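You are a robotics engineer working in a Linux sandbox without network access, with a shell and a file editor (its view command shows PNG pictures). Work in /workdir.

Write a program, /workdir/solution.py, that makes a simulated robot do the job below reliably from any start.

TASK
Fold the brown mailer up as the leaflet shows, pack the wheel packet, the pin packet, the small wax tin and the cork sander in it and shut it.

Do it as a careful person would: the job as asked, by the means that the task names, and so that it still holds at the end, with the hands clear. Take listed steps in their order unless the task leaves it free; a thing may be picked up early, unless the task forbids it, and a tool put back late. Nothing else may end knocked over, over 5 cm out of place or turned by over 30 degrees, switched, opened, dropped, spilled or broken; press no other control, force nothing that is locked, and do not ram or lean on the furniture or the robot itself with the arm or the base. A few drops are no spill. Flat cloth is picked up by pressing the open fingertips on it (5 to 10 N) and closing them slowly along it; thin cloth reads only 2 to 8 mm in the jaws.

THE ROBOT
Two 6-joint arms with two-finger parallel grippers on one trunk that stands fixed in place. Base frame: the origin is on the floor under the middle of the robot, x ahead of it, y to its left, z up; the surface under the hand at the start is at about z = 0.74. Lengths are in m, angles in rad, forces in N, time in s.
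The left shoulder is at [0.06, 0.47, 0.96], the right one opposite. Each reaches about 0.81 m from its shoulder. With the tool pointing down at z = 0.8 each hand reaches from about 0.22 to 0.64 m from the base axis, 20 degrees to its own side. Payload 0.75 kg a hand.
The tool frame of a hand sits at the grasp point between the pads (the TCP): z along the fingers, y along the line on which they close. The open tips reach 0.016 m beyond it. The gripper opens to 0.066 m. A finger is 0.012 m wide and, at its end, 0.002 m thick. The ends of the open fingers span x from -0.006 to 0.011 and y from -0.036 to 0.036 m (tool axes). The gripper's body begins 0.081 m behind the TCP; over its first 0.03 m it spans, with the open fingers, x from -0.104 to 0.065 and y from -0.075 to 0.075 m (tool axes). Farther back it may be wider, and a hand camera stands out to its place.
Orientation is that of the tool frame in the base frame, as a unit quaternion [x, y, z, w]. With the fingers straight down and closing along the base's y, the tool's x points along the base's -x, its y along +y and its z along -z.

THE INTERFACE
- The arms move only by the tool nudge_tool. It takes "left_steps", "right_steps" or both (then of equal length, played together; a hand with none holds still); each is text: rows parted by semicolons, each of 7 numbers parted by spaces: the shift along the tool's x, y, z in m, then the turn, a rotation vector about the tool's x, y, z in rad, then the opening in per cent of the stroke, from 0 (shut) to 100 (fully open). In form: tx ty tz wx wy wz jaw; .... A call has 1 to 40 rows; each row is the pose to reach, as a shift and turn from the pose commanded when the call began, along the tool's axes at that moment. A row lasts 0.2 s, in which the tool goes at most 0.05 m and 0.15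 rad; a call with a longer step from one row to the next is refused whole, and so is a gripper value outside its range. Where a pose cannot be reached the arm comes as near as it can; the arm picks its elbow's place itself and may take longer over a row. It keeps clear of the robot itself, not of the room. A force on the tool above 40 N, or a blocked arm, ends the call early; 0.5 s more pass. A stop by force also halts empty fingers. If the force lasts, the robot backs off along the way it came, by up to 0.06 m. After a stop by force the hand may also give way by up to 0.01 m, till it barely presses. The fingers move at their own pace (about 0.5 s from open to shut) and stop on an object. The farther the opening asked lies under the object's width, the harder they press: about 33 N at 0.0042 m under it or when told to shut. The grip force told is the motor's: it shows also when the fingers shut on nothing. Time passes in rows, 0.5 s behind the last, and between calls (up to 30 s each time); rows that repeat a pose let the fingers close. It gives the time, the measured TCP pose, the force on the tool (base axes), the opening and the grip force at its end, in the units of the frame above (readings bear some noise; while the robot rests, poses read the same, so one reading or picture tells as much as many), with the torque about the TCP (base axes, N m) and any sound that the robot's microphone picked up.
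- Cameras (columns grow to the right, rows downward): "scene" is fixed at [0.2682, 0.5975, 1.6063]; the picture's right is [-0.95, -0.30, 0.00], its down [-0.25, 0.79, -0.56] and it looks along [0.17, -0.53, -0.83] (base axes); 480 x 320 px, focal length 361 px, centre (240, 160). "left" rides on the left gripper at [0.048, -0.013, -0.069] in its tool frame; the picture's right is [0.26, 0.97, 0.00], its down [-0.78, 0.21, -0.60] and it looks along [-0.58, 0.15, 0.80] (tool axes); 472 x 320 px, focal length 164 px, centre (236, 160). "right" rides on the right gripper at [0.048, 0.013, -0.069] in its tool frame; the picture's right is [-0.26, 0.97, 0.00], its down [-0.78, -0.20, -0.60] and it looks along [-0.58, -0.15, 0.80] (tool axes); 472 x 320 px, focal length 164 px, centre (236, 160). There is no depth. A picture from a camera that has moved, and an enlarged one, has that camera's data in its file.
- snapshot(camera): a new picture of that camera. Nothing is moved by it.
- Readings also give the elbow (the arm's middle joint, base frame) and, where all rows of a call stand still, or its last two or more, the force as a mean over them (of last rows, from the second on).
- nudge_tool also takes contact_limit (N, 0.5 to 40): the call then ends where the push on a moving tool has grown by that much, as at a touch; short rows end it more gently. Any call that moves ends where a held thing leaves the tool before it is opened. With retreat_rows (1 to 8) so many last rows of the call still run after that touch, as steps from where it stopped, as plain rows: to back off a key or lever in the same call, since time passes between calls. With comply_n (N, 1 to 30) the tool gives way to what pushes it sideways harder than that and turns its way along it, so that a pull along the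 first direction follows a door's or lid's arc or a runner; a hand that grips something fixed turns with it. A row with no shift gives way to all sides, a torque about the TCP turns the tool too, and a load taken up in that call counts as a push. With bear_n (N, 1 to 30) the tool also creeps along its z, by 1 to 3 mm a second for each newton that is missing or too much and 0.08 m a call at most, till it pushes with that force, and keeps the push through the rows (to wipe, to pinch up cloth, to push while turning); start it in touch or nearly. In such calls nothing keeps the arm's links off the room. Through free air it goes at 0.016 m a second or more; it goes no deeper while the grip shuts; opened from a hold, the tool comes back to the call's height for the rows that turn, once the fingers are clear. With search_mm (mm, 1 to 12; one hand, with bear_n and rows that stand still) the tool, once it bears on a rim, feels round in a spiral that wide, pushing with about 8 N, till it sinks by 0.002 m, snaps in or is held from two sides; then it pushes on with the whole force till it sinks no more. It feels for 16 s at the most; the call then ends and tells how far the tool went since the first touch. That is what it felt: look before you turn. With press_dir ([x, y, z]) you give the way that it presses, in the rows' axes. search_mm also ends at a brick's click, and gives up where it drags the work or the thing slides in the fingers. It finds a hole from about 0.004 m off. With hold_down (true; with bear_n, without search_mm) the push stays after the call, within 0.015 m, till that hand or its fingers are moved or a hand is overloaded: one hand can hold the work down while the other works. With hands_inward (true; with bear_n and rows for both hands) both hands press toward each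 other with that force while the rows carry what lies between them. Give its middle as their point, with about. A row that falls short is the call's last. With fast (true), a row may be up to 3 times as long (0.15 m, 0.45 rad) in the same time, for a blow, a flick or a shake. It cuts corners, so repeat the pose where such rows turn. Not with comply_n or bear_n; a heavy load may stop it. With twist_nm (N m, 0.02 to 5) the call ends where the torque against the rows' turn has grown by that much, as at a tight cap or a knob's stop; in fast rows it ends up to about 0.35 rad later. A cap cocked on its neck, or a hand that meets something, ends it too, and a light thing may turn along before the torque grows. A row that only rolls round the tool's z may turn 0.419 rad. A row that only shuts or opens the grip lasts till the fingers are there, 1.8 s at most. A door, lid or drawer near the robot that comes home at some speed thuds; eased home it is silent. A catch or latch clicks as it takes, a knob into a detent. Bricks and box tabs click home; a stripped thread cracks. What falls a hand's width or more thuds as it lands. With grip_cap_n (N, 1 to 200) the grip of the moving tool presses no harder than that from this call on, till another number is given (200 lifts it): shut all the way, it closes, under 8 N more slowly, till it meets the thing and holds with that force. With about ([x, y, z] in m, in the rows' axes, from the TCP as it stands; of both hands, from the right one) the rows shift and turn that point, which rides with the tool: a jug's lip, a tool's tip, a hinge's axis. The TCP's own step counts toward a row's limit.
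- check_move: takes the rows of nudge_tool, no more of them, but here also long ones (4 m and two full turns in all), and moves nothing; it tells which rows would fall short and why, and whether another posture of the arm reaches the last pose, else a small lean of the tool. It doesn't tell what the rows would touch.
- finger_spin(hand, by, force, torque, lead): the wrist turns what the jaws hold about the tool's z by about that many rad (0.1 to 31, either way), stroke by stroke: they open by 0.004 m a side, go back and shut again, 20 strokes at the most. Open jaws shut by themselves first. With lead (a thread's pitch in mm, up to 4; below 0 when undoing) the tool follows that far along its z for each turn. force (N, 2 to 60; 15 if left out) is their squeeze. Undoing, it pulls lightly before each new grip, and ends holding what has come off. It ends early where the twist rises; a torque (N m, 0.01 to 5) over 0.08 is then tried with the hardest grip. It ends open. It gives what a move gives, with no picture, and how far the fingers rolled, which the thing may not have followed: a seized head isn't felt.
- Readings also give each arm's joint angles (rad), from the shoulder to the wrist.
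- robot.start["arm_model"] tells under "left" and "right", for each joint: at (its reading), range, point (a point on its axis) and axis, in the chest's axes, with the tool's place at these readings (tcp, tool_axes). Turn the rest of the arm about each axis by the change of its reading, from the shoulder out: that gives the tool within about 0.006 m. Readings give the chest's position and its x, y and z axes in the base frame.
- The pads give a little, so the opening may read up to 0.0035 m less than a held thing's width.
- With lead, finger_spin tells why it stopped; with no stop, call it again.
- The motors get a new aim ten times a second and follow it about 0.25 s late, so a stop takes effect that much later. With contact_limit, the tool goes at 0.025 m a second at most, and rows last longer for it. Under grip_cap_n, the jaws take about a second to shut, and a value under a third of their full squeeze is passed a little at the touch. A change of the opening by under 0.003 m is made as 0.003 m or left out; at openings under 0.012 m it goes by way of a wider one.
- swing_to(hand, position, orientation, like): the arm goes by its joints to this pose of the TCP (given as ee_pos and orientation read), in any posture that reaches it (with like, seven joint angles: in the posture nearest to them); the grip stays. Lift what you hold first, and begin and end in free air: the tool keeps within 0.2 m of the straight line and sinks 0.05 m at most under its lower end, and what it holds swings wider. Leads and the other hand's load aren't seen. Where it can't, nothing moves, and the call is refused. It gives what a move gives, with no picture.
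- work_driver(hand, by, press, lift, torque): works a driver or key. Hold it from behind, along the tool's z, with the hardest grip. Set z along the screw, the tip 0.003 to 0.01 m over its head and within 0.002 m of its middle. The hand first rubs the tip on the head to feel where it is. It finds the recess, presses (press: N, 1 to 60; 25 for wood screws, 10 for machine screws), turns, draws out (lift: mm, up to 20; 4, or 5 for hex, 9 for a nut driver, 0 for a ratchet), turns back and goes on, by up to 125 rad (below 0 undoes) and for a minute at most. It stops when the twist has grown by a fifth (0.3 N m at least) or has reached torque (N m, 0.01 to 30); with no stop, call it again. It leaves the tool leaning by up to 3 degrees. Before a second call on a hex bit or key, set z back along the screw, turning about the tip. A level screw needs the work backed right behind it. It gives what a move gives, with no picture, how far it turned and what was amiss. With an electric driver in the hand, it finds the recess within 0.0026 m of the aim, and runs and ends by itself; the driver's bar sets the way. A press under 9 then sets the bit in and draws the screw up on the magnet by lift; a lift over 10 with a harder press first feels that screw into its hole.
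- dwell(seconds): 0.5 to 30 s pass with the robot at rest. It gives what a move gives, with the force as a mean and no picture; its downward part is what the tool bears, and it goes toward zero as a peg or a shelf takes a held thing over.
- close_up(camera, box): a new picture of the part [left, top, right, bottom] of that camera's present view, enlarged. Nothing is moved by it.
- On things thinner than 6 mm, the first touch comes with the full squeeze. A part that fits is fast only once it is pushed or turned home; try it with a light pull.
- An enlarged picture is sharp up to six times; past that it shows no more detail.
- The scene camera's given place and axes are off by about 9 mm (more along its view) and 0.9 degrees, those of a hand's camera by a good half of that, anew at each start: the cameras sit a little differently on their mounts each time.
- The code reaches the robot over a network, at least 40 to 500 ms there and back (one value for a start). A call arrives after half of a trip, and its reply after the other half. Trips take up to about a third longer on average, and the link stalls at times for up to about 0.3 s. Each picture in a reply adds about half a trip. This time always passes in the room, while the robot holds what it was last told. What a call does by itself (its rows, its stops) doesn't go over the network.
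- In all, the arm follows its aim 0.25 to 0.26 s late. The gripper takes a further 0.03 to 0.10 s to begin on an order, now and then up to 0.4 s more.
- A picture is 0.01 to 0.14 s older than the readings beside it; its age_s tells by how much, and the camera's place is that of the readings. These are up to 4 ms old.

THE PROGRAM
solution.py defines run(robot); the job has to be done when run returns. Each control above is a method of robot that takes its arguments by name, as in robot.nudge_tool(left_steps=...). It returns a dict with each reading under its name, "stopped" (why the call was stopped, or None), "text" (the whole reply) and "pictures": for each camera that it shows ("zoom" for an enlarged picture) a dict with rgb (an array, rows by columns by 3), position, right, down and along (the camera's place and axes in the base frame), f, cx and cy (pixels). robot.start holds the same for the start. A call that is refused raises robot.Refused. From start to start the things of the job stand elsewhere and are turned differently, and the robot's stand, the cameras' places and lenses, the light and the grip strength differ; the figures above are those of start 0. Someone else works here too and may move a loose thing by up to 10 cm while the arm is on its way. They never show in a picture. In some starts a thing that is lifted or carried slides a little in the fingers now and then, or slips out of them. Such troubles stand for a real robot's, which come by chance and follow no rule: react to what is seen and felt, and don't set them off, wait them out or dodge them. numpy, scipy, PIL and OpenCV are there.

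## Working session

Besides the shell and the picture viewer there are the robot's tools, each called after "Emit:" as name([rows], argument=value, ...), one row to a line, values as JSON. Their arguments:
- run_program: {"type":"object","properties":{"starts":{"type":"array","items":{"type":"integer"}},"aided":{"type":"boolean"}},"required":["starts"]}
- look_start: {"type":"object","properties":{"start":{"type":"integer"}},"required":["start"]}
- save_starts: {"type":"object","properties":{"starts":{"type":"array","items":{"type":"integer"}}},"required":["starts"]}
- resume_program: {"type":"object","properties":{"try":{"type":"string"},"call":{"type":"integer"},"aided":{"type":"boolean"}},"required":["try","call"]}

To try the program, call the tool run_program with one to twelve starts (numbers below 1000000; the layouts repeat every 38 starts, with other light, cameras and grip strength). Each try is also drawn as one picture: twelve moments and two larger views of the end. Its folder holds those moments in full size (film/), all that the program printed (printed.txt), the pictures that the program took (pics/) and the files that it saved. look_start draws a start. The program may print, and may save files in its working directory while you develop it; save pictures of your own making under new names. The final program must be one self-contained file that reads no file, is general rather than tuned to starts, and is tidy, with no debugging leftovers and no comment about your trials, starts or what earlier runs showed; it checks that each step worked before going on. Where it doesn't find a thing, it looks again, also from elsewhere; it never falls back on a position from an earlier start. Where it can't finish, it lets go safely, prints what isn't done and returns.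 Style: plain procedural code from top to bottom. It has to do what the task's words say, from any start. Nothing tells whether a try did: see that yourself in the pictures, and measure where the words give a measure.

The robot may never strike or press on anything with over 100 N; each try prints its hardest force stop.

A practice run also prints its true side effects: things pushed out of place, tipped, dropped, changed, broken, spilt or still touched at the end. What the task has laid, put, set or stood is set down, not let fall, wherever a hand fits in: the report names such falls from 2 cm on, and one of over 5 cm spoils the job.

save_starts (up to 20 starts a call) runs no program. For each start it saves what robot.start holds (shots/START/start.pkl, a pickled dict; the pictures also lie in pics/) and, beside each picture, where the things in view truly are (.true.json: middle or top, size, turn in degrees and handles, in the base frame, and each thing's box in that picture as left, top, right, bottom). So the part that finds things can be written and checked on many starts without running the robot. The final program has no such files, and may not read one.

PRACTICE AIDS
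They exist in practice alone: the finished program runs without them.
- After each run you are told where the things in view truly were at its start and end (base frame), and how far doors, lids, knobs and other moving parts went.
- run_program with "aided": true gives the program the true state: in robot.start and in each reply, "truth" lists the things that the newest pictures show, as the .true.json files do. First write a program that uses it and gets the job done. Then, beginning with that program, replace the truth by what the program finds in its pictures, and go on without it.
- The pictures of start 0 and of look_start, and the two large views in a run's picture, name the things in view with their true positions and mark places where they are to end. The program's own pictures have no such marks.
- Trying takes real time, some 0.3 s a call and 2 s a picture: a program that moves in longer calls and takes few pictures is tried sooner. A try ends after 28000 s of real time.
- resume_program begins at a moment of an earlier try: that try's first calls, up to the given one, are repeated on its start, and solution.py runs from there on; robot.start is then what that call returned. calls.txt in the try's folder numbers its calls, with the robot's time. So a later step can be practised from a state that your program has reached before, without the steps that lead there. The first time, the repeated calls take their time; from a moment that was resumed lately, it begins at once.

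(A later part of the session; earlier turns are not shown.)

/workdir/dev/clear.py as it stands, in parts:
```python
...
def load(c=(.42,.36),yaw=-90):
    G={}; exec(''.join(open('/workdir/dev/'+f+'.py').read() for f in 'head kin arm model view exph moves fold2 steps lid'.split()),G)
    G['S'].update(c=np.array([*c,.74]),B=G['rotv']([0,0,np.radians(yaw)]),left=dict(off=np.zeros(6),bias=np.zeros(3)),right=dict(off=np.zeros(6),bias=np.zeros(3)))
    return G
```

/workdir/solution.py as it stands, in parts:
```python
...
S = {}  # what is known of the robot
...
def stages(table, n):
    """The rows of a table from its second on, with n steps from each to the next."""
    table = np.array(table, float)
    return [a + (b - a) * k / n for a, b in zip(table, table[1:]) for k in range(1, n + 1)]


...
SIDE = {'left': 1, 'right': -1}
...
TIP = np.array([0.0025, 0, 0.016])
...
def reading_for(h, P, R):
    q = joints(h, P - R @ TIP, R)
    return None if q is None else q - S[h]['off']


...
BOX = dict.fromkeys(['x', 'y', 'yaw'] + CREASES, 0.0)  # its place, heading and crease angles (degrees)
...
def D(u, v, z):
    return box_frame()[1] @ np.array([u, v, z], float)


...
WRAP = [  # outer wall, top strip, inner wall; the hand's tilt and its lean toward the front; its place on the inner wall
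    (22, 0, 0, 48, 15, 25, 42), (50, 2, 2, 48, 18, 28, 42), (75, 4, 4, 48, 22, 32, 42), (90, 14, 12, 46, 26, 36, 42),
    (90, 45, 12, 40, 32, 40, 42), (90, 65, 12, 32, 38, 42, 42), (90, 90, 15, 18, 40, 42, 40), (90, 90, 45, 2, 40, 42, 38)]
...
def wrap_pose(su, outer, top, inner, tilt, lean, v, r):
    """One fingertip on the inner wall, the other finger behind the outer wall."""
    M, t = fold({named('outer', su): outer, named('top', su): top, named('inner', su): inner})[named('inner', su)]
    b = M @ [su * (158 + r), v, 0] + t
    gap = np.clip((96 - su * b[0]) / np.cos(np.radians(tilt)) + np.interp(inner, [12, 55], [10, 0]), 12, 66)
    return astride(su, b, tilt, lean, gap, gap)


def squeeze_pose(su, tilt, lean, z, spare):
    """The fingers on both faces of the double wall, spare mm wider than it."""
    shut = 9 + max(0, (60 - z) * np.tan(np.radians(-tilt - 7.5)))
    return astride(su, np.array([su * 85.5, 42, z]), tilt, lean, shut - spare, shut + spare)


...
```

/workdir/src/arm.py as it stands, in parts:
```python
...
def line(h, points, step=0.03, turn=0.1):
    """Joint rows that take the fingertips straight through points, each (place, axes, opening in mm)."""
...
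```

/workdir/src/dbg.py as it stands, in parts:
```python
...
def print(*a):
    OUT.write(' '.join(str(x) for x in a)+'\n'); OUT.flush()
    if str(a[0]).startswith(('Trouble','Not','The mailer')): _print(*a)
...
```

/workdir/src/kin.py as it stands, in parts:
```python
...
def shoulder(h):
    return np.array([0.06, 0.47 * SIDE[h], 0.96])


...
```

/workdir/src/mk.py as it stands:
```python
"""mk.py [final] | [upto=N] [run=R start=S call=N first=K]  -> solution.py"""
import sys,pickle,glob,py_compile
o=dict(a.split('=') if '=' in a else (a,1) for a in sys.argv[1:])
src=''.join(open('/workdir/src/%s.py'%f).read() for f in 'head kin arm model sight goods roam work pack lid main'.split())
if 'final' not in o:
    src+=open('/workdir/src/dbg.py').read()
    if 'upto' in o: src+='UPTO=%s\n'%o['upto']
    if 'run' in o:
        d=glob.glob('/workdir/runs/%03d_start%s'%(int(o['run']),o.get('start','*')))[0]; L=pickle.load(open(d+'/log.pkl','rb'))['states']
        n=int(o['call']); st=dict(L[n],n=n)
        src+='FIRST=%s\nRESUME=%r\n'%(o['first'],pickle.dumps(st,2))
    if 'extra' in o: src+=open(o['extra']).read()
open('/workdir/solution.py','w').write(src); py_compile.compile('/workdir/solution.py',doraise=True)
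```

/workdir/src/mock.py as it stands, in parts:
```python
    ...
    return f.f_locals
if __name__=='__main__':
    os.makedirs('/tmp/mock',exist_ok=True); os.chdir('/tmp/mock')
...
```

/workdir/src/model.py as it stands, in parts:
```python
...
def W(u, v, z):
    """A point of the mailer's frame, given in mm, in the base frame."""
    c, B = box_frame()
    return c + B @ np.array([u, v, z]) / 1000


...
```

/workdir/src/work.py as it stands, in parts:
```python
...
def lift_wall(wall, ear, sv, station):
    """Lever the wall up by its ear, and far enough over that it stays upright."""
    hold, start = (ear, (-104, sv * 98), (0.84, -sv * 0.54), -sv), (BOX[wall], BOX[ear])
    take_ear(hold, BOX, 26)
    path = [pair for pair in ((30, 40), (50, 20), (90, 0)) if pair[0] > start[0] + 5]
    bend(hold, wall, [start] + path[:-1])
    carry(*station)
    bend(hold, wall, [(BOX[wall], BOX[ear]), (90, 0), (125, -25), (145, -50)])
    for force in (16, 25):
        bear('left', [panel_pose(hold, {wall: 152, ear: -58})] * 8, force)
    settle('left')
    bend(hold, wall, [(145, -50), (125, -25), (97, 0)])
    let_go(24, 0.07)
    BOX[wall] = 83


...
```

```bash
cd /workdir && cat dev/exp_full.py; cat dev/moves.py
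```

```text
def pic(u=-80): scenezoom(W(u,0,30),50)
def lift(name,e,d):
    e=np.array(e,float)
    for _ in range(6):
        n=int(TR[name]['now']>8) if name in TR and name[:3]=='ear' else _>0
        if not pinch_roll(e,d,(34,40)[n],(5,3)[n],(.007,.010)[n]): e-=np.array(d)*3.5
        locate()
        if TR[name]['now']>(19 if S['mock'] else 21 if name[:3]=='ear' else 18): S['angles'][name]=28; return
    raise Trouble('flat')
def wall(name,ear,sv,first=None,second=None):
    lift(ear,(-141.8,sv*80),(1,0))
    hold=(ear,(-118,sv*82),(1,0),1)
    if panel_pose(hold,{ear:90})[1][:,0]@D(0,-1,0)<0: hold=hold[:3]+(-1,)
    take(hold,{ear:42},40)
    if first: carry(*first); rep('carried')
    bend(hold,[{ear:42},{ear:118},{ear:62}]); let_go(); locate()
    hold=(ear,(-104,sv*98),(.84,-sv*.54),1)
    if panel_pose(hold,{name:90})[1][2,0]<0: hold=hold[:3]+(-1,)
    take(hold,{ear:59},26)
    bend(hold,[{ear:59},{name:30,ear:40},{name:50,ear:20}])
    if second: carry(*second); rep('carried')
    bend(hold,[{name:50,ear:20},{name:90},{name:125,ear:-25},{name:145,ear:-50}])
    for f in (16,26):
        bear('left',[panel_pose(hold,{name:152,ear:-58})]*8,f); rep('bear')
    settle('left')
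    bend(hold,[{name:145,ear:-50},{name:125,ear:-25},{name:97,ear:0}])
    let_go(back=.07); settle('left'); locate(); S['angles'][name]=85
def ears(su,back,front):
    h='left'; t='LR'[su>0]
    P,R,_=back_ear_pose(su,back,-20)
    out=D(su*.05,0,.05)
    swing(h,P+out+UP*.08,R,0); go(h,P+out,learn=True); go(h,P,step=.015,learn=True); rep('behind')
    S['angles']['earB'+t]=np.nan
    play({h:line(h,[back_ear_pose(su,back,e) for e in range(-15,166,5)])}); rep('ear')
    play({h:line(h,[back_ear_pose(su,back,e) for e in range(150,69,-10)])})
    away(h,-aim(h)[1][:,2]*.07); rep('off'); S['angles']['earB'+t]=88
    P,R,j=front_ear_pose(su,front,0,-1)
    out=D(0,-.012,0)
    swing(h,P+out+UP*.08,R,j); go(h,P+out,learn=True,step=.015); go(h,P,step=.006); rep('before')
    S['angles']['earF'+t]=np.nan
    play({h:line(h,[front_ear_pose(su,front,e,-1) for e in range(4,165,4)])}); rep('ear')
    play({h:line(h,[front_ear_pose(su,front,e,-1) for e in range(150,69,-10)])})
    away(h,UP*.08); rep('off'); S['angles']['earF'+t]=88
FG=[(0,0,42),(0,25,65),(30,20,50),(88,8,20)]
WR=[(46,40),(70,45),(88,55),(90,70),(90,90),(90,110),(90,130),(90,150),(90,165),(90,180)]
def run(robot):
    setup(robot)
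    try:
        swing('right',np.array([.35,-.35,.9]),radial('right',np.array([.35,-.35,.9]),0))
        drag((-186,0),(.31,.24),-80); locate()
        lift('innerL',(-215,0),(1,0))
        wall('back','earBL',1,((.32,.31),-88),((.40,.31),-100))
        wall('front','earFL',-1,((.40,.31),-112))
        go('left',aim('left')[0]+UP*.1); rep('up')
        hold_down((188,0)); locate()
        ears(-1,80,85); locate(); pic()
        hold=('innerL',(-190,-25),(1,.17),-1)
        take(hold,chain(-1,0,0,42),40)
        bend(hold,[chain(-1,*a) for a in FG]); pic()
        let_go(40); pic()
    except Trouble as e: print('TROUBLE',e)
    finally:
        save()


def land(h, P, above=0.006, force=6):
    """Lower the fingertips onto whatever lies at P until they press lightly."""
    go(h, P + UP * (above + 0.012), step=0.015, learn=True)
    go(h, P + UP * above, step=0.006, learn=True)
    free = S[h]['f'][2]
    for z in np.arange(above - 0.0015, -0.012, -0.0015):
        go(h, P + UP * z)
        if S[h]['f'][2] - free > force:
            return
    raise Trouble('the %s hand felt nothing where the mailer should lie' % h)


def bear(h, points, force, **options):
    """Follow the points while pushing straight down with this force."""
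    return play({h: line(h, points, **options)}, bear_n=force, press_dir=(S[h]['cmd'][1].T @ -UP).tolist())


def away(h, shift):
    """Draw the hand off; the robot stops once where a held thing leaves the fingers."""
    P = aim(h)[0] + shift
    for _ in range(2):
        if go(h, P, step=0.015):
            return


def finger(h, d):
    """The tip of the finger that lies toward d."""
    P, R = tip_pose(h, S[h]['q'])
    return P + R[:, 1] * np.sign(R[:, 1] @ d) * S[h]['gap'] / 2


def fing(h, d):
    c, B = tframe()
    print('      A', np.round(B.T @ (finger(h, -d) - c) * 1000, 1), 'B', np.round(B.T @ (finger(h, d) - c) * 1000, 1), np.round(B.T @ S[h]['f']), 'g%.1f' % (S[h]['gap'] * 1000), tangles())


def pinch_roll(edge, inward, roll, cap, give, h='left', clear=6, lean=0):
    """Raise a flat panel: one finger presses behind its crease, the other takes its edge, and the hand rolls."""
    d = D(*inward, 0)
    axis = np.cross(UP, d)
    pivot = W(*edge, CARD) + d * (0.066 - clear / 1000)
    R = best(h, pivot, tl((0, 1), lean), d)

    def pose(a, jaw=100):
        M = rotv(axis * np.radians(a))
        return pivot - M @ d * 0.033, M @ R, jaw

    def heights(a, force=12):
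        bear(h, [pose(a)] * 3, force)
        return finger(h, -d)[2], finger(h, d)[2]

    P0, R0, _ = pose(-5)
    swing(h, P0 + UP * 0.08, R0, 100)
    grip(h, 100, cap)
    land(h, P0 + UP * 0.003, force=4)
    pivot = pivot + aim(h)[0] - P0
    table, a = heights(-5)[0], 0.5
    A, card = heights(a)
    B = card
    print('   step %.1f' % ((card - table) * 1000))
    held = card - table > 0.0015 or S['mock']
    if held:
        for _ in range(4):
            miss = (A - table) - (B - card) - 0.0007
            if abs(miss) < 0.00025:
                break
            a -= 0.8 * np.degrees(miss / 0.066)
            A, B = heights(a, 14)
        held = grip(h, 66, cap) > 0.047 or S['mock']; fing(h, d)
    if held:
        jaw = (S[h]['gap'] - give) / 0.00066
        bear(h, [pose(a + (roll - a) * (k / 36) ** 1.6, jaw) for k in range(1, 37)], 10); fing(h, d)
    away(h, UP * 0.05 + d * 0.01); settle(h); rep('off')
    return held


def panel_pose(hold, angles, back=0, gap=0):
    """The hand on a panel (name, place, heading, side), turned back about the fingertip on the panel's outer face."""
    panel, at, heading, sign = hold
    M, t = fold(angles)[panel]
    normal, z, back = S['B'] @ M[:, 2], S['B'] @ M @ unit([*heading, 0]), np.radians(back)
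    y, z = np.cos(back) * normal - np.sin(back) * z, np.cos(back) * z + np.sin(back) * normal
    P = W(*(M @ [*at, CARD / 2] + t))
    if gap:
        P = P - normal * 0.0015 + y * gap / 2000
    return P, frame(z, sign * y), min(100, gap / 0.66)


def between(a, b, step=4):
    """Crease angles on the way from a to b."""
    n = int(max(abs(b.get(k, 0) - a.get(k, 0)) for k in {**a, **b}) / step) + 1
    return [{k: a.get(k, 0) + (b.get(k, 0) - a.get(k, 0)) * i / n for k in {**a, **b}} for i in range(1, n + 1)]


def take(hold, angles, gap=44, h='left', back=0.035):
    P, R, _ = panel_pose(hold, angles)
    before = P - unit(R[:, 2] * [1, 1, 0]) * back
    swing(h, before + UP * 0.07, R, gap / 0.66)
    go(h, before, step=0.01, learn=True)
    go(h, P, step=0.006); rep('at edge')
    grip(h, 0); rep('gripped')
    if not 0.001 < S[h]['gap'] < 0.008: raise Trouble('missed')


def bend(hold, path, h='left'):
    for a, b in zip(path, path[1:]):
        S["angles"].update({k: np.nan for k in b})
        play({h: line(h, [panel_pose(hold, c) for c in between(a, b)])}); rep('bend')
        S['angles'].update(b)


def let_go(gap=24, h='left', back=0.05):
    grip(h, gap / 0.66)
    P, R = aim(h)
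    away(h, -R[:, 2] * back); rep('off')


def carry(c1, yaw1, h='left', **options):
    """Move the hand so that the mailer, held by it, comes to this place and heading."""
    P, R = aim(h)
    c0, B0 = S['c'], S['B']
    c1 = np.array([*c1, TABLE])
    turn = turn_of(rotv([0, 0, np.radians(yaw1)]) @ B0.T)
    points = [(c0 + (c1 - c0) * s + rotv(turn * s) @ (P - c0), rotv(turn * s) @ R, S[h]['jaw']) for s in np.linspace(0, 1, 9)[1:]]
    play({h: line(h, points, step=0.01, turn=0.05)}, **options)
    S['c'], S['B'] = c1, rotv(turn) @ B0


def drag(at, c1, yaw1, h='left'):
    P = W(*at, 3)
    swing(h, P + UP * 0.08, best(h, P, -UP, D(0, 1, 0)), 100)
    land(h, P, force=4); rep('on')
    carry(c1, yaw1, bear_n=6); rep('dragged')
    go(h, aim(h)[0] + UP * 0.06); settle(h)


def hold_down(at, force=16, h='right'):
    """Pin the mailer to the table with the open fingertips of the idle hand."""
    P = W(*at, CARD)
    tilt = np.interp(np.hypot(*(P - shoulder(h))[:2]), [0.55, 0.64, 0.72], [5, 28, 47])
    R = radial(h, P, tilt)
    swing(h, P + UP * 0.16 + D(0.04 * np.sign(at[0]), 0, 0), R, 100)
    land(h, P, force=4)
    play({h: line(h, [(aim(h)[0], R, 100)] * 6)}, bear_n=force, press_dir=(S[h]['cmd'][1].T @ -UP).tolist(), hold_down=True)
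    rep('held', h)


def on_face(panel, at, angles, off=0):
    """The point off mm beyond a panel's outer face."""
    M, t = fold(angles)[panel]
    return W(*(M @ [*at, -off] + t))
```

```bash
cd /workdir && python3 src/mk.py final && python3 src/mock.py 36
```

```text
   146 left raise_wall>lift_wall>bend>lead jump limit [0.46 0.42 0.8 ] [-0.2  0.7  1.8  0.8  1.2  3.1]
   147 left raise_wall>lift_wall>bend>lead limit [0.45 0.41 0.8 ] [-0.1  0.5  1.9  0.7  0.9  2.7]
   222 left raise_wall>lift_wall>take_ear>approach>go platform [0.32 0.48 0.76] [-0.6  0.5  2.5  1.3  0.8  1.1]
   262 left fold_ears>approach>go leaflet [0.54 0.46 0.81] [-0.2  0.9  1.1  0.6  1.6  0.8]
   323 left finish_side>roll_side>approach>go leaflet [0.56 0.52 0.8 ] [-0.4  1.1  0.9  0.7  1.7  2.2]
   326 left finish_side>roll_side jump limit [0.48 0.36 0.77] [ 0.3  0.5  2.3 -3.1  0.4 -0.5]
   327 left finish_side>roll_side>grip limit [0.48 0.36 0.77] [ 0.3  0.5  2.3 -3.1  0.4 -0.5]
   328 left finish_side>roll_side limit [0.49 0.37 0.79] [ 0.2  0.4  2.3 -3.1  0.4 -0.5]
   932 left crease_flap>lead otherarm [0.46 0.23 0.9 ] [ 0.9  0.6  2.2 -2.2  1.4  1.3]
   933 left crease_flap>grip otherarm [0.46 0.23 0.9 ] [ 0.9  0.6  2.2 -2.2  1.4  1.3]
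   934 left crease_flap otherarm [0.45 0.23 0.93] [ 0.8  0.2  2.1 -1.3  0.6  0.3]
   946 right shut_lid>tuck_flap>park>away>go otherarm [0.39 0.13 0.87] [0.9 1.  0.9 0.7 0.7 2.1]
   948 right shut_lid>tuck_flap>park>travel otherarm [ 0.35 -0.35  0.97] [ 0.4 -0.1  2.   0.   1.2  0. ]
   The mailer is folded, packed and shut.
ok 36 975 calls 164 pics 1728 s 16 cpu
```

```bash
cd /workdir && sed -i 's/(0.84, -sv \* 0.54), -sv)/(0.84, -sv * 0.54), sv)/' src/work.py && python3 src/mk.py final && HIT=1 python3 src/mock.py 36 | cut -c1-220 | head -60; cat dev/exp_wrap3.py; grep -n "WRAP" -A8 dev/fold2.py | head -60
```

```text
   150 left raise_wall>lift_wall>bear f+/earBL=3 [0.44 0.41 0.79] [-0.1  0.5  2.   0.7  0.8 -0.5]
   233 left raise_wall>lift_wall>bear f-/earFL=2 [0.42 0.42 0.79] [-0.   0.6  1.8  0.4  1.1  2.2]
   234 left raise_wall>lift_wall>bear f-/earFL=4 [0.42 0.42 0.79] [-0.   0.6  1.8  0.4  1.1  2.2]
   262 left fold_ears>approach>go leaflet [0.54 0.46 0.81] [-0.2  0.9  1.1  0.6  1.6  0.8]
   263 left fold_ears>approach>go f+/earBL=3 [0.52 0.41 0.77] [-0.1  0.9  1.3  0.7  1.4  0.8]
   264 left fold_ears f+/earBL=2 [0.44 0.36 0.77] [0.  0.5 2.2 1.5 0.5 0.8]
   323 left finish_side>roll_side>approach>go leaflet [0.56 0.52 0.8 ] [-0.4  1.1  0.9  0.7  1.7  2.2]
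   326 left finish_side>roll_side jump f-/outerL=0 f-/topL=0 f-/earBL=0 f-/innerL=3 limit [0.48 0.36 0.77] [ 0.3  0.5  2.3 -3.1  0.4 -0.5]
   327 left finish_side>roll_side>grip limit [0.48 0.36 0.77] [ 0.3  0.5  2.3 -3.1  0.4 -0.5]
   328 left finish_side>roll_side f-/outerL=0 f-/topL=1 f-/earBL=2 f+/innerL=0 limit [0.49 0.37 0.79] [ 0.2  0.4  2.3 -3.1  0.4 -0.5]
   331 left finish_side>roll_side jump f-/outerL=0 f-/topL=0 f+/innerL=0 f-/earBL=0 f-/earFL=0 f+/topL=0 limit [0.48 0.37 0.78] [0.1 0.5 2.3 2.5 0.6 0.3]
   332 left finish_side>roll_side>bear f-/outerL=0 f+/topL=0 f+/innerL=0 f-/earBL=0 [0.49 0.37 0.79] [0.1 0.5 2.3 2.5 0.6 0.3]
   333 left finish_side>roll_side>bear f-/outerL=0 f+/topL=0 f+/innerL=0 f-/earFL=0 f-/earBL=0 [0.48 0.37 0.78] [0.1 0.5 2.3 2.5 0.6 0.3]
   334 left finish_side>roll_side>bear f-/outerL=0 f+/topL=0 f+/innerL=0 f-/earFL=4 f-/earBL=0 [0.48 0.37 0.78] [0.1 0.5 2.3 2.5 0.6 0.3]
   403 left fold_ears>approach>go f-/earBR=2 [0.36 0.39 0.77] [-0.2  0.6  2.1  0.8  1.   0.5]
   404 left fold_ears f-/earBR=3 f+/earBR=3 [0.39 0.31 0.77] [0.3 0.7 1.6 0.4 1.4 0.4]
   464 left finish_side>roll_side f+/earBR=3 [0.38 0.32 0.78] [0.4 0.8 1.5 0.1 1.6 0.1]
   465 left finish_side>roll_side f+/outerR=0 f+/topR=0 f+/earBR=0 f+/innerR=3 [0.38 0.33 0.78] [ 0.5  0.8  1.5 -0.1  1.6  0.3]
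   467 left finish_side>roll_side f+/outerR=0 f+/topR=0 f+/earBR=3 f+/innerR=3 f-/innerR=1 [0.39 0.33 0.79] [ 0.4  0.8  1.5 -0.1  1.6  0.3]
   470 left finish_side>roll_side f+/outerR=0 f+/topR=0 f+/innerR=0 f+/earBR=0 f+/earFR=0 f-/innerR=0 [0.39 0.33 0.78] [0.4 0.9 1.3 0.1 1.8 0.1]
   471 left finish_side>roll_side>bear f+/outerR=0 f+/topR=0 f-/innerR=0 f+/earFR=0 f+/earBR=0 [0.39 0.33 0.78] [0.4 0.9 1.3 0.1 1.8 0.1]
   840 left fold_wing f-/flap=0 [0.37 0.33 0.89] [ 0.3  0.3  1.8  0.2  1.4 -0.1]
   852 left fold_wing>approach>go f-/flap=0 [0.35 0.34 0.9 ] [ 0.3 -0.1  2.3  0.4  0.7 -0.5]
   853 left fold_wing f-/flap=0 f-/lid=0 f+/wingR=1 f-/wingR=2 [0.35 0.31 0.89] [ 0.2  0.1  2.1  0.5  1.  -1.9]
   854 left fold_wing f-/lid=0 f-/flap=0 f-/wingR=0 f+/flap=0 f+/wingR=1 [0.36 0.34 0.89] [ 0.2 -0.   2.3  0.4  0.8 -0.8]
   855 left fold_wing>away>go f-/flap=3 [0.34 0.39 0.92] [ 0.1 -0.2  2.3  0.4  1.  -1. ]
   918 left fold_wing f-/flap=0 f-/lid=1 f-/wingL=3 [0.45 0.3  0.89] [0.2 0.3 1.8 0.5 1.  1.6]
   919 left fold_wing f-/lid=0 f-/flap=0 f-/wingL=0 f+/flap=0 f+/wingL=2 [0.46 0.32 0.89] [0.2 0.4 1.6 0.3 1.3 0.7]
   932 left crease_flap>lead otherarm [0.46 0.23 0.9 ] [ 0.9  0.6  2.2 -2.2  1.4  1.3]
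   933 left crease_flap>grip otherarm [0.46 0.23 0.9 ] [ 0.9  0.6  2.2 -2.2  1.4  1.3]
   934 left crease_flap otherarm [0.45 0.23 0.93] [ 0.8  0.2  2.1 -1.3  0.6  0.3]
   945 left shut_lid>tuck_flap f-/flap=2 f+/flap=0 f+/lid=0 [0.41 0.23 0.89] [ 0.6  0.3  1.7 -0.   1.1 -0.9]
   946 right shut_lid>tuck_flap>park>away>go otherarm [0.39 0.13 0.87] [0.9 1.  0.9 0.7 0.7 2.1]
   948 right shut_lid>tuck_flap>park>travel otherarm [ 0.35 -0.35  0.97] [ 0.4 -0.1  2.   0.   1.2  0. ]
   949 left shut_lid>tuck_flap f+/lid=0 f+/flap=0 [0.35 0.23 0.82] [ 1.   0.3  2.3 -1.2  0.6  0.5]
   958 left shut_lid>press_lid f-/lid=2 f+/flap=0 f+/lid=0 [0.36 0.23 0.82] [ 0.7  0.3  2.  -0.1  0.8  0.8]
   959 left shut_lid>press_lid>bear f+/lid=0 f+/flap=0 [0.36 0.23 0.82] [ 0.7  0.3  2.  -0.1  0.8  0.8]
   The mailer is folded, packed and shut.
ok 36 975 calls 164 pics 1736 s 19 cpu
def pinch_pose(su,tilt,lean,v,z,gap):
    """inner fingertip's place when the jaws have shut on the wall; gap is the extra opening"""
    t,l=np.radians([tilt,lean]); y=np.array([-su*np.cos(t),0,np.sin(t)]); zz=np.array([-su*np.sin(t),np.tan(l),-np.cos(t)])
    shut=9+max(0,(60-z)*np.tan(-t-.13))
    return W(*(np.array([su*85.5,v,z])-y*(shut-gap)/2)),frame(D(*zz),D(*y)*-su),(shut+gap)/.66
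def wrap2(su,h='left'):
    T=np.array([(22, 0, 0, 48, 15, 25, 42), (50, 2, 2, 48, 18, 28, 42), (75, 4, 4, 48, 22, 32, 42), (90, 14, 12, 46, 26, 36, 42),
    (90, 45, 12, 40, 32, 40, 42), (90, 65, 12, 32, 38, 42, 42), (90, 90, 15, 18, 40, 42, 40), (90, 90, 45, 2, 40, 42, 38)])
    P, R, j = wrap_pose(su, *T[0])
    out = D(su * .05, 0, .015)
    via(h, P + out + UP * .12, R, j, su * 160); go(h, P + out, learn=True); S['angles'].update(chain(su, np.nan, 0, 0)); go(h, P, step=.015); rep('behind')
    S['angles'].update({k + 'LR'[su > 0]: np.nan for k in ('earF', 'earB')})
    follow(h, [wrap_pose(su, *r) for r in stages(T, 5)]); rep('wrapped')
    P,R,j=pinch_pose(su,-17,40,42,25,15); follow(h,[(P,R,j)],step=.004,turn=.04); rep('tilted')
    grip(h,j,18)
    follow(h,[pinch_pose(su,-17,40,42,25+(15-g)*.25,g) for g in np.arange(14,-5,-1.)]); rep('closed')
    grip(h,0,18); look('squeezed',80)
    follow(h,[pinch_pose(su,t,40+(17+t)*.6,42,28,0)[:2]+(0,) for t in range(-16,1)]); rep('level')
    for f in (10,16,22,22): bear(h, [(*aim(h), 0)] * 5, f); rep('bear')
    grip(h, 36); rep('open'); away(h, -aim(h)[1][:, 2] * .03 + UP * .07); settle(h); look('off', su * 80)
def run(robot):
    setup(robot)
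    try:
        S['angles']={'back':89,'front':88,'earBL':90,'earFL':90,'earBR':85,'earFR':85,**chain(-1,90,90,90),**chain(1,34,0,0)}
        h='left'
        hold_wall(-1); snap('scene'); locate(); wrap2(1); press_top(1); park()
    except Trouble as e: print('TROUBLE',e)
    finally:
        save()
30:WRAP = np.array([  # outer wall, top strip, inner wall; the hand's tilt and its lean toward the front; its place on the inner wall
31-    (22, 0, 0, 48, 15, 25, 42), (50, 2, 2, 48, 18, 28, 42), (75, 4, 4, 48, 22, 32, 42), (90, 14, 12, 46, 26, 36, 43),
32-    (90, 45, 12, 40, 32, 40, 44), (90, 62, 15, 32, 38, 42, 42), (90, 70, 35, 20, 43, 42, 37), (90, 70, 62, 8, 47, 42, 32),
33-    (90, 70, 85, 0, 50, 42, 28), (90, 70, 102, 0, 50, 42, 27)])
34-
35-
36-def wrap_pose(su, outer, top, inner, tilt, lean, v, r):
37-    """One fingertip on the inner wall, the other finger behind the outer wall."""
38-    M, t = fold(chain(su, outer, top, inner))['inner' + 'LR'[su > 0]]
```

```bash
cd /workdir && cat > dev/station.py <<'EOF'
import numpy as np, sys, itertools
G={}; exec(open('/workdir/solution.py').read(),G); globals().update(G)
for h in SIDE: S[h]=dict(off=np.zeros(6),mount=np.zeros(6))
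CORN=np.array([(-.11,.02,-.125),(-.11,-.02,-.125),(-.1,.02,-.097),(-.1,-.02,-.097),(.065,0,-.08),(.02,.075,-.074),(.02,-.075,-.074),(-.018,.075,-.074),(-.018,-.075,-.074),(0,.04,-.2),(0,-.04,-.2),(.04,0,-.2),(-.04,0,-.2)])
def margin(poses,h='left'):
    m={}; last=None
    def put(k,v): m[k]=min(m.get(k,9),v)
    for P,R,_ in poses:
        q=reading_for(h,P,R)
        if q is None: return {'reach':-9}
        put('sing',q[4]-.25); put('q4',2.15-q[4]); put('q3',3-abs(q[3])); put('q5',3-abs(q[5])); put('q1',1.2-q[1]); put('q2',min(3.05-q[2],q[2]-.4))
        if last is not None: put('jump',1.5-abs(q-last).max())
        last=q
        X=P-R@TIP+CORN@R.T
        put('leaflet',(.6-(X[:,0]-.3*(X[:,2]-.74))).min()*10); put('plat',np.maximum(X[:,0]-.185,X[:,2]-.845).min()*10)
    return m
def roll(su):
    P,R,j=wrap_pose(su,*WRAP[0])
    return [(P+D(su*.05,0,.015),R,j)]+[wrap_pose(su,*r) for r in stages(WRAP,2)]+[squeeze_pose(su,t,40,25,15) for t in (-3,-8,-12,-17)]+[squeeze_pose(su,t,50+.6*t,28,0) for t in range(-16,1,4)]
if __name__=='__main__':
  for su in (-1,1):
    out=[]
    for x,y,yaw in itertools.product(np.arange(.31,.45,.02),np.arange(.12,.45,.03),range(-180,180,10)):
        BOX.update(x=x,y=y,yaw=yaw); m=margin(roll(su)); k=min(m,key=m.get)
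        if m[k]>0: out.append((round(m[k],2),k,round(x,2),round(y,2),yaw))
    best={}
    for o in out:
        best.setdefault(o[-1],[]).append(o)
    for yaw in sorted(best): print(su,yaw,len(best[yaw]),sorted(best[yaw])[::-1][:3])
EOF
python3 dev/station.py 2>&1 | sed 's/np.float64//g' | cut -c1-200
```

```text
-1 -140 5 [((0.15), 'q3', (0.31), (0.3), -140), ((0.15), 'leaflet', (0.31), (0.33), -140), ((0.14), 'q1', (0.31), (0.36), -140)]
-1 -130 12 [((0.22), 'q1', (0.31), (0.39), -130), ((0.2), 'q1', (0.33), (0.36), -130), ((0.18), 'q3', (0.31), (0.36), -130)]
-1 -120 13 [((0.26), 'q3', (0.31), (0.42), -120), ((0.22), 'q1', (0.33), (0.42), -120), ((0.22), 'q1', (0.31), (0.45), -120)]
-1 -110 6 [((0.17), 'q3', (0.31), (0.45), -110), ((0.16), 'q3', (0.37), (0.45), -110), ((0.16), 'q3', (0.35), (0.45), -110)]
-1 50 8 [((0.16), 'plat', (0.45), (0.45), 50), ((0.16), 'plat', (0.45), (0.42), 50), ((0.16), 'plat', (0.45), (0.39), 50)]
-1 60 25 [((0.35), 'q1', (0.45), (0.45), 60), ((0.32), 'q1', (0.45), (0.42), 60), ((0.29), 'q1', (0.45), (0.39), 60)]
-1 70 35 [((0.4), 'q1', (0.41), (0.45), 70), ((0.36), 'plat', (0.39), (0.45), 70), ((0.36), 'plat', (0.39), (0.42), 70)]
-1 80 30 [((0.38), 'q1', (0.35), (0.45), 80), ((0.35), 'q1', (0.37), (0.45), 80), ((0.32), 'q1', (0.39), (0.45), 80)]
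-1 90 16 [((0.33), 'q1', (0.31), (0.45), 90), ((0.3), 'q1', (0.33), (0.45), 90), ((0.26), 'q1', (0.35), (0.45), 90)]
-1 100 8 [((0.23), 'q1', (0.31), (0.45), 100), ((0.18), 'q1', (0.33), (0.45), 100), ((0.14), 'q1', (0.31), (0.42), 100)]
-1 110 2 [((0.11), 'q1', (0.31), (0.45), 110), ((0.03), 'q1', (0.33), (0.45), 110)]
1 -100 3 [((0.08), 'plat', (0.37), (0.33), -100), ((0.03), 'q3', (0.39), (0.33), -100), ((0.02), 'plat', (0.35), (0.33), -100)]
1 -90 9 [((0.13), 'q3', (0.35), (0.39), -90), ((0.1), 'q3', (0.37), (0.39), -90), ((0.1), 'q1', (0.35), (0.36), -90)]
1 -80 16 [((0.21), 'plat', (0.33), (0.42), -80), ((0.17), 'q1', (0.35), (0.42), -80), ((0.12), 'q3', (0.33), (0.45), -80)]
1 -70 7 [((0.17), 'q1', (0.33), (0.45), -70), ((0.17), 'plat', (0.31), (0.45), -70), ((0.13), 'q1', (0.31), (0.42), -70)]
1 -60 2 [((0.11), 'q1', (0.31), (0.45), -60), ((0.03), 'q1', (0.33), (0.45), -60)]
1 50 11 [((0.12), 'leaflet', (0.31), (0.36), 50), ((0.12), 'leaflet', (0.31), (0.33), 50), ((0.12), 'leaflet', (0.31), (0.3), 50)]
1 60 34 [((0.38), 'q1', (0.31), (0.24), 60), ((0.37), 'q1', (0.31), (0.21), 60), ((0.36), 'q1', (0.31), (0.27), 60)]
1 70 57 [((0.46), 'q1', (0.31), (0.27), 70), ((0.45), 'q1', (0.31), (0.3), 70), ((0.44), 'q1', (0.31), (0.24), 70)]
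1 80 90 [((0.52), 'q1', (0.31), (0.33), 80), ((0.51), 'q1', (0.31), (0.3), 80), ((0.5), 'q1', (0.31), (0.27), 80)]
1 90 96 [((0.56), 'q1', (0.31), (0.36), 90), ((0.56), 'q1', (0.31), (0.33), 90), ((0.55), 'q1', (0.31), (0.3), 90)]
1 100 96 [((0.49), 'q1', (0.37), (0.36), 100), ((0.48), 'q1', (0.37), (0.42), 100), ((0.48), 'q1', (0.37), (0.39), 100)]
1 110 84 [((0.45), 'q1', (0.41), (0.36), 110), ((0.45), 'q1', (0.41), (0.33), 110), ((0.44), 'q1', (0.41), (0.39), 110)]
1 120 48 [((0.41), 'q1', (0.45), (0.36), 120), ((0.41), 'q1', (0.45), (0.33), 120), ((0.41), 'q1', (0.45), (0.3), 120)]
1 130 12 [((0.16), 'plat', (0.45), (0.45), 130), ((0.16), 'plat', (0.45), (0.42), 130), ((0.16), 'plat', (0.45), (0.39), 130)]
```

```bash
cd /workdir && python3 -c "
import pickle
s=pickle.load(open('shots/36/start.pkl','rb'))
for j in s['arm_model']['left']['joints'] if isinstance(s['arm_model']['left'],dict) and 'joints' in s['arm_model']['left'] else [s['arm_model']['left']]: print(j)
"
cat >> dev/station.py <<'EOF'
EOF
python3 - <<'EOF'
import sys; sys.path.insert(0,'/workdir/dev')
from station import *
np.set_printoptions(precision=2,suppress=True)
for st in [(.41,.31,-122),(.39,.33,-135),(.39,.36,-130)]:
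    BOX.update(x=st[0],y=st[1],yaw=st[2]); print(st,margin(roll(-1)))
    for p in roll(-1)[::2]: print(reading_for('left',*p[:2]))
EOF
```

```text
{'at': [0.94702, 0.48642, 0.0, 1.09729, -0.00105, 1.57272, 0.94544], 'range': [[-3.05433, 3.05433], [-1.81514, 1.22173], [0.0, 0.0], [0.03491, 3.10669], [-3.05433, 3.05433], [-1.8326, 2.19911], [-3.05433, 3.05433]], 'point': [[0.06, 0.47, -0.048], [0.06, 0.47, 0.0], [0.06, 0.47, 0.0], [0.1727, 0.3134, 0.2374], [0.2895, 0.1511, 0.2348], [0.3479, 0.0699, 0.2335], [0.347, 0.0713, 0.1287]], 'axis': [[0.0, 0.0, -1.0], [0.8117, 0.5841, 0.0], [0.0, 0.0, 0.0], [0.8117, 0.5841, 0.0], [-0.584, 0.8116, 0.013], [0.8117, 0.5841, 0.001], [0.0079, -0.0127, 0.9999]], 'slides': [False, False, False, False, False, False, False], 'tcp': [0.3464, 0.0725, 0.0338], 'tool_axes': [[-1.0, 0.0007, 0.0071], [0.0008, 0.9999, 0.0127], [-0.0071, 0.0127, -0.9999]]}
(0.41, 0.31, -122) {'sing': np.float64(0.07490646280864788), 'q4': np.float64(0.45188308042394154), 'q3': np.float64(-0.10605715351033806), 'q5': np.float64(0.7576796813699933), 'q1': np.float64(0.1108304390476953), 'q2': np.float64(0.4802301182396693), 'leaflet': np.float64(-0.02356918922553297), 'plat': np.float64(1.391316712358583), 'jump': np.float64(-4.681833619805795)}
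[-0.35  1.09  0.88  0.71  1.7   2.24]
[-0.26  0.79  1.39  0.79  1.46  2.16]
[-0.21  0.64  1.62  0.89  1.34  2.12]
[-0.15  0.58  1.79  1.    1.18  2.02]
[-0.12  0.55  1.93  1.15  0.98  1.83]
[-0.08  0.51  2.07  1.36  0.8   1.57]
[0.   0.47 2.17 1.61 0.57 1.24]
[0.12 0.44 2.25 2.1  0.35 0.68]
[0.19 0.46 2.28 2.71 0.32 0.04]
[ 0.26  0.47  2.31 -3.08  0.38 -0.48]
[ 0.18  0.46  2.31  2.87  0.41 -0.16]
[0.1  0.5  2.31 2.55 0.54 0.15]
(0.39, 0.33, -135) {'reach': -9}
None
[-0.21  0.9   1.16  0.7   1.65  2.13]
[-0.18  0.73  1.45  0.78  1.51  2.08]
[-0.14  0.65  1.65  0.86  1.34  1.98]
[-0.13  0.61  1.82  0.98  1.14  1.81]
[-0.11  0.56  1.97  1.14  0.95  1.58]
[-0.06  0.5   2.1   1.33  0.72  1.28]
[0.03 0.45 2.22 1.69 0.48 0.83]
[0.09 0.46 2.28 2.16 0.41 0.31]
[ 0.15  0.46  2.33  2.63  0.42 -0.19]
[0.08 0.46 2.3  2.33 0.47 0.09]
[-0.    0.51  2.28  2.1   0.6   0.32]
(0.39, 0.36, -130) {'sing': np.float64(0.17115452441414208), 'q4': np.float64(0.14285132467204598), 'q3': np.float64(0.3442196367130501), 'q5': np.float64(0.6947573286653954), 'q1': np.float64(-0.15439995203806767), 'q2': np.float64(-0.061772051167665154), 'leaflet': np.float64(-0.22023489820586106), 'plat': np.float64(1.2887949281792181), 'jump': np.float64(0.7482780610770251)}
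[-0.37  1.35  0.34  0.68  2.01  2.31]
[-0.31  0.87  1.23  0.7   1.62  2.1 ]
[-0.27  0.7   1.5   0.78  1.49  2.05]
[-0.24  0.62  1.7   0.86  1.33  1.96]
[-0.22  0.58  1.86  0.98  1.13  1.78]
[-0.2   0.54  2.01  1.15  0.95  1.55]
[-0.15  0.48  2.14  1.35  0.71  1.25]
[-0.06  0.43  2.26  1.73  0.49  0.78]
[0.   0.44 2.32 2.2  0.42 0.26]
[ 0.06  0.44  2.37  2.66  0.44 -0.22]
[-0.01  0.45  2.35  2.37  0.49  0.05]
[-0.1   0.5   2.32  2.13  0.62  0.28]
```

```bash
cd /workdir && cat > dev/tableedge.py <<'EOF'
import pickle,numpy as np,cv2,json
tiles=[]
for st in range(38):
    s=pickle.load(open(f'shots/{st}/start.pkl','rb')); p=s['pictures']['scene']
    xs,ys=np.arange(.8,.1,-.004),np.arange(.7,-.4,-.004)
    X=np.stack(np.broadcast_arrays(xs[:,None],ys[None],.74),-1)-p['position']
    z=X@p['along']; u=p['cx']+p['f']*(X@p['right'])/z; v=p['cy']+p['f']*(X@p['down'])/z
    im=cv2.remap(np.ascontiguousarray(p['rgb']),u.astype('f4'),v.astype('f4'),cv2.INTER_LINEAR)
    for x in (.2,.3,.6): cv2.line(im,(0,int((.8-x)/.004)),(275,int((.8-x)/.004)),(255,255,0),1)
    for y in (0,.3): cv2.line(im,(int((.7-y)/.004),0),(int((.7-y)/.004),175),(255,255,0),1)
    cv2.putText(im,str(st),(2,14),0,.5,(255,255,255),1); tiles.append(im)
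tiles+=[tiles[0]*0]*4
cv2.imwrite('/tmp/v.png',np.vstack([np.hstack(tiles[i:i+6]) for i in range(0,42,6)])[...,::-1])
EOF
python3 dev/tableedge.py
```

```text
(no output)
```

View /tmp/v.png

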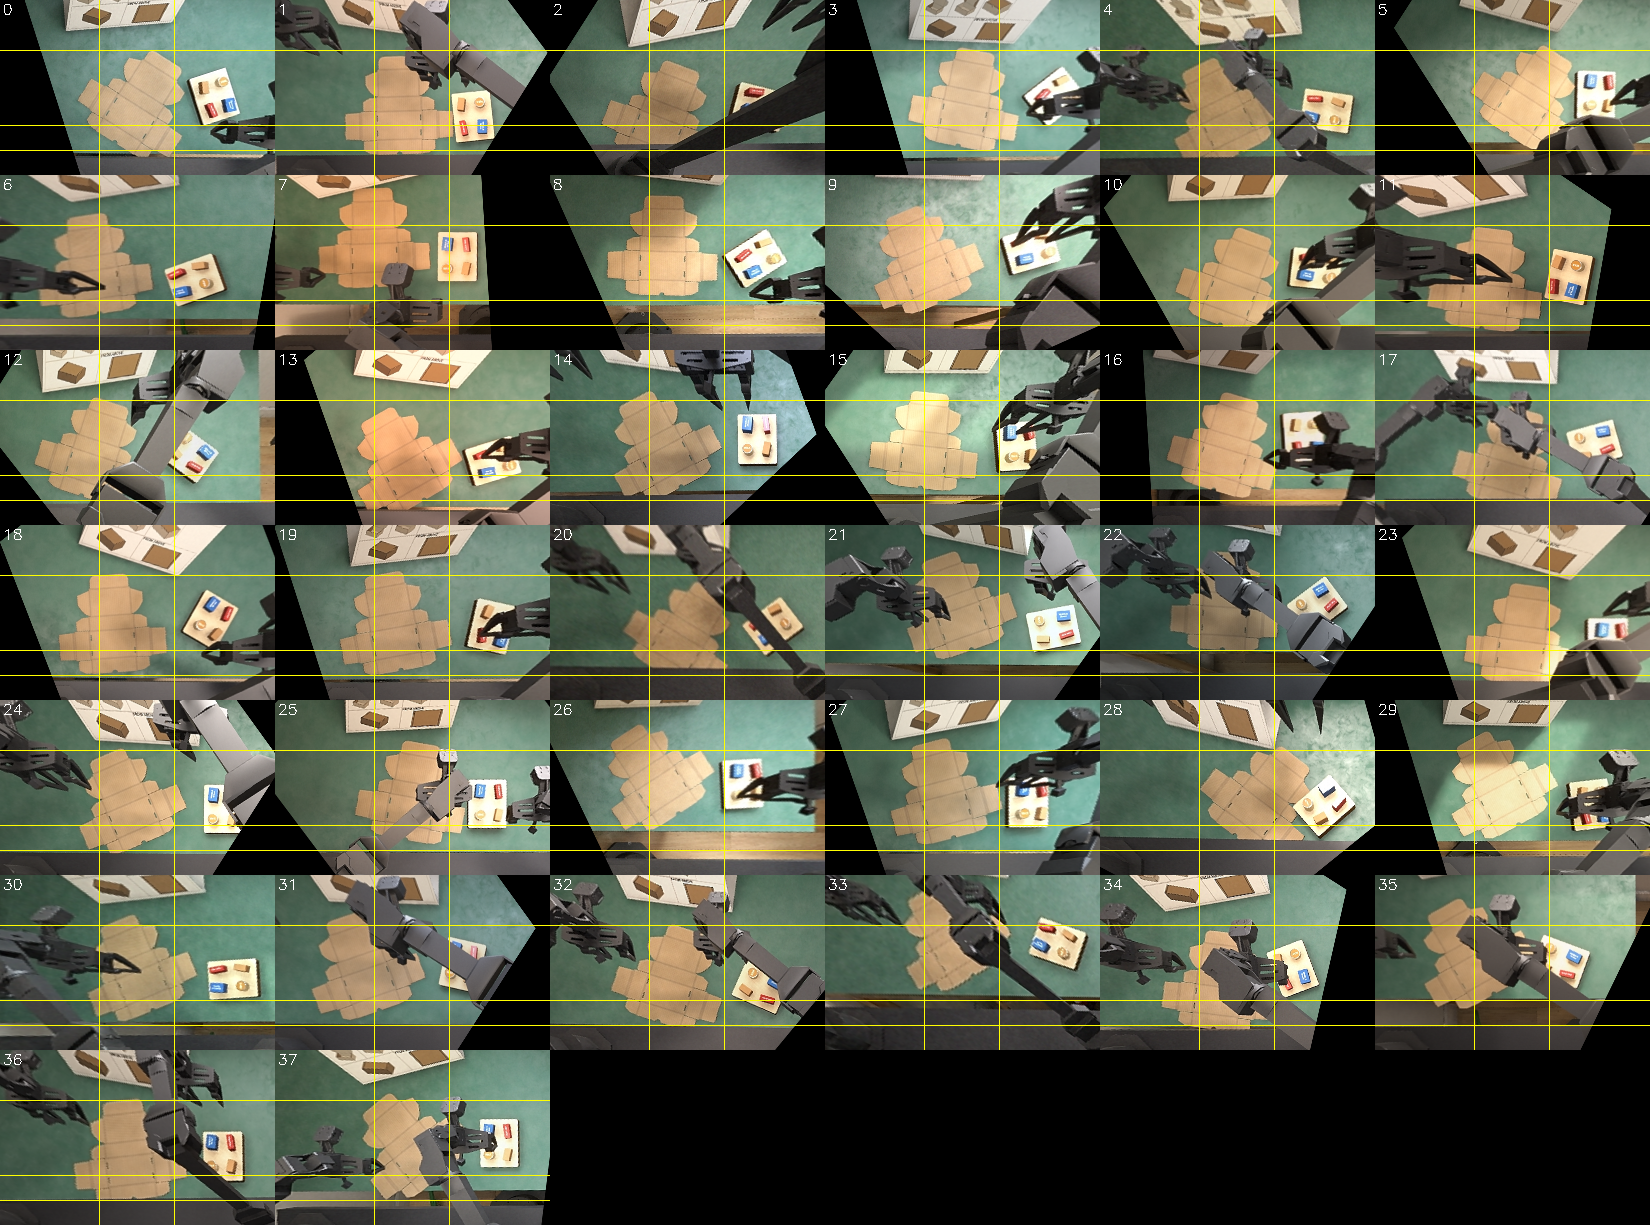

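```bash
cd /workdir && python3 - <<'EOF' | sed 's/np.float64//g'
import sys; sys.path.insert(0,'/workdir/dev')
from station import *
def roll2(su):
    r=roll(su); P,R,j=wrap_pose(su,*WRAP[0]); r[0]=(P+D(su*.035,0,.015),R,j); return r
out=[]
for x,y,yaw in itertools.product(np.arange(.37,.44,.01),np.arange(.27,.42,.015),range(-140,-105,3)):
    BOX.update(x=x,y=y,yaw=yaw); m=margin(roll2(-1)); m['leaflet']+=.2; m['q1']+=.1; H=W(188,0,0); m['hold']=(H[0]-.285)*10; m['far']=(.74-np.hypot(*(H-shoulder('right'))[:2]))*10; k=min(m,key=m.get)
    out.append((round(m[k],2),k,round(x,2),round(y,3),yaw,{k:round(v,2) for k,v in m.items() if v<.3}))
out.sort(key=lambda o:-o[0])
for o in out[:12]: print(o)
EOF
```

```text
Traceback (most recent call last):
  File "<stdin>", line 7, in <module>
KeyError: 'leaflet'
```

```bash
cd /workdir && python3 - <<'EOF' | sed 's/np.float64//g'
import sys; sys.path.insert(0,'/workdir/dev')
from station import *
def roll2(su):
    r=roll(su); P,R,j=wrap_pose(su,*WRAP[0]); r[0]=(P+D(su*.035,0,.015),R,j); return r
out=[]
for x,y,yaw in itertools.product(np.arange(.37,.44,.01),np.arange(.27,.42,.015),range(-140,-105,3)):
    BOX.update(x=x,y=y,yaw=yaw); m=margin(roll2(-1))
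    if 'reach' in m: continue
    m['leaflet']+=.2; m['q1']+=.1; H=W(188,0,0); m['hold']=(H[0]-.285)*10; m['far']=(.76-np.hypot(*(H-shoulder('right'))[:2]))*10; k=min(m,key=m.get)
    out.append((round(m[k],2),k,round(x,2),round(y,3),yaw,{k:round(v,2) for k,v in m.items() if v<.3}))
out.sort(key=lambda o:-o[0])
for o in out[:12]: print(o)
EOF
```

```text
((0.15), 'sing', (0.4), (0.375), -122, {'sing': (0.15), 'q3': (0.16), 'q1': (0.19), 'hold': (0.15)})
((0.15), 'hold', (0.4), (0.39), -122, {'sing': (0.16), 'q3': (0.24), 'q1': (0.16), 'hold': (0.15), 'far': (0.19)})
((0.14), 'sing', (0.41), (0.39), -119, {'sing': (0.14), 'q3': (0.15), 'q1': (0.17), 'far': (0.18)})
((0.13), 'q3', (0.4), (0.39), -119, {'sing': (0.16), 'q3': (0.13), 'q1': (0.22), 'hold': (0.24), 'far': (0.21)})
((0.13), 'sing', (0.41), (0.375), -122, {'sing': (0.13), 'q3': (0.18), 'q1': (0.14), 'leaflet': (0.26), 'hold': (0.25)})
((0.12), 'q3', (0.39), (0.39), -119, {'sing': (0.17), 'q3': (0.12), 'q1': (0.26), 'hold': (0.14), 'far': (0.25)})
((0.12), 'sing', (0.42), (0.39), -119, {'sing': (0.12), 'q3': (0.17), 'q1': (0.12), 'q2': (0.3), 'far': (0.14)})
((0.11), 'leaflet', (0.41), (0.345), -125, {'sing': (0.11), 'q3': (0.12), 'q1': (0.14), 'leaflet': (0.11), 'hold': (0.17)})
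((0.1), 'q3', (0.38), (0.405), -116, {'sing': (0.2), 'q3': (0.1), 'hold': (0.13), 'far': (0.15)})
((0.1), 'far', (0.39), (0.405), -119, {'sing': (0.18), 'q3': (0.21), 'q1': (0.22), 'hold': (0.14), 'far': (0.1)})
((0.1), 'q3', (0.39), (0.405), -116, {'sing': (0.18), 'q3': (0.1), 'q1': (0.27), 'hold': (0.23), 'far': (0.12)})
((0.1), 'q1', (0.41), (0.36), -125, {'sing': (0.13), 'q3': (0.21), 'q1': (0.1), 'q2': (0.25), 'leaflet': (0.11), 'hold': (0.17)})
```

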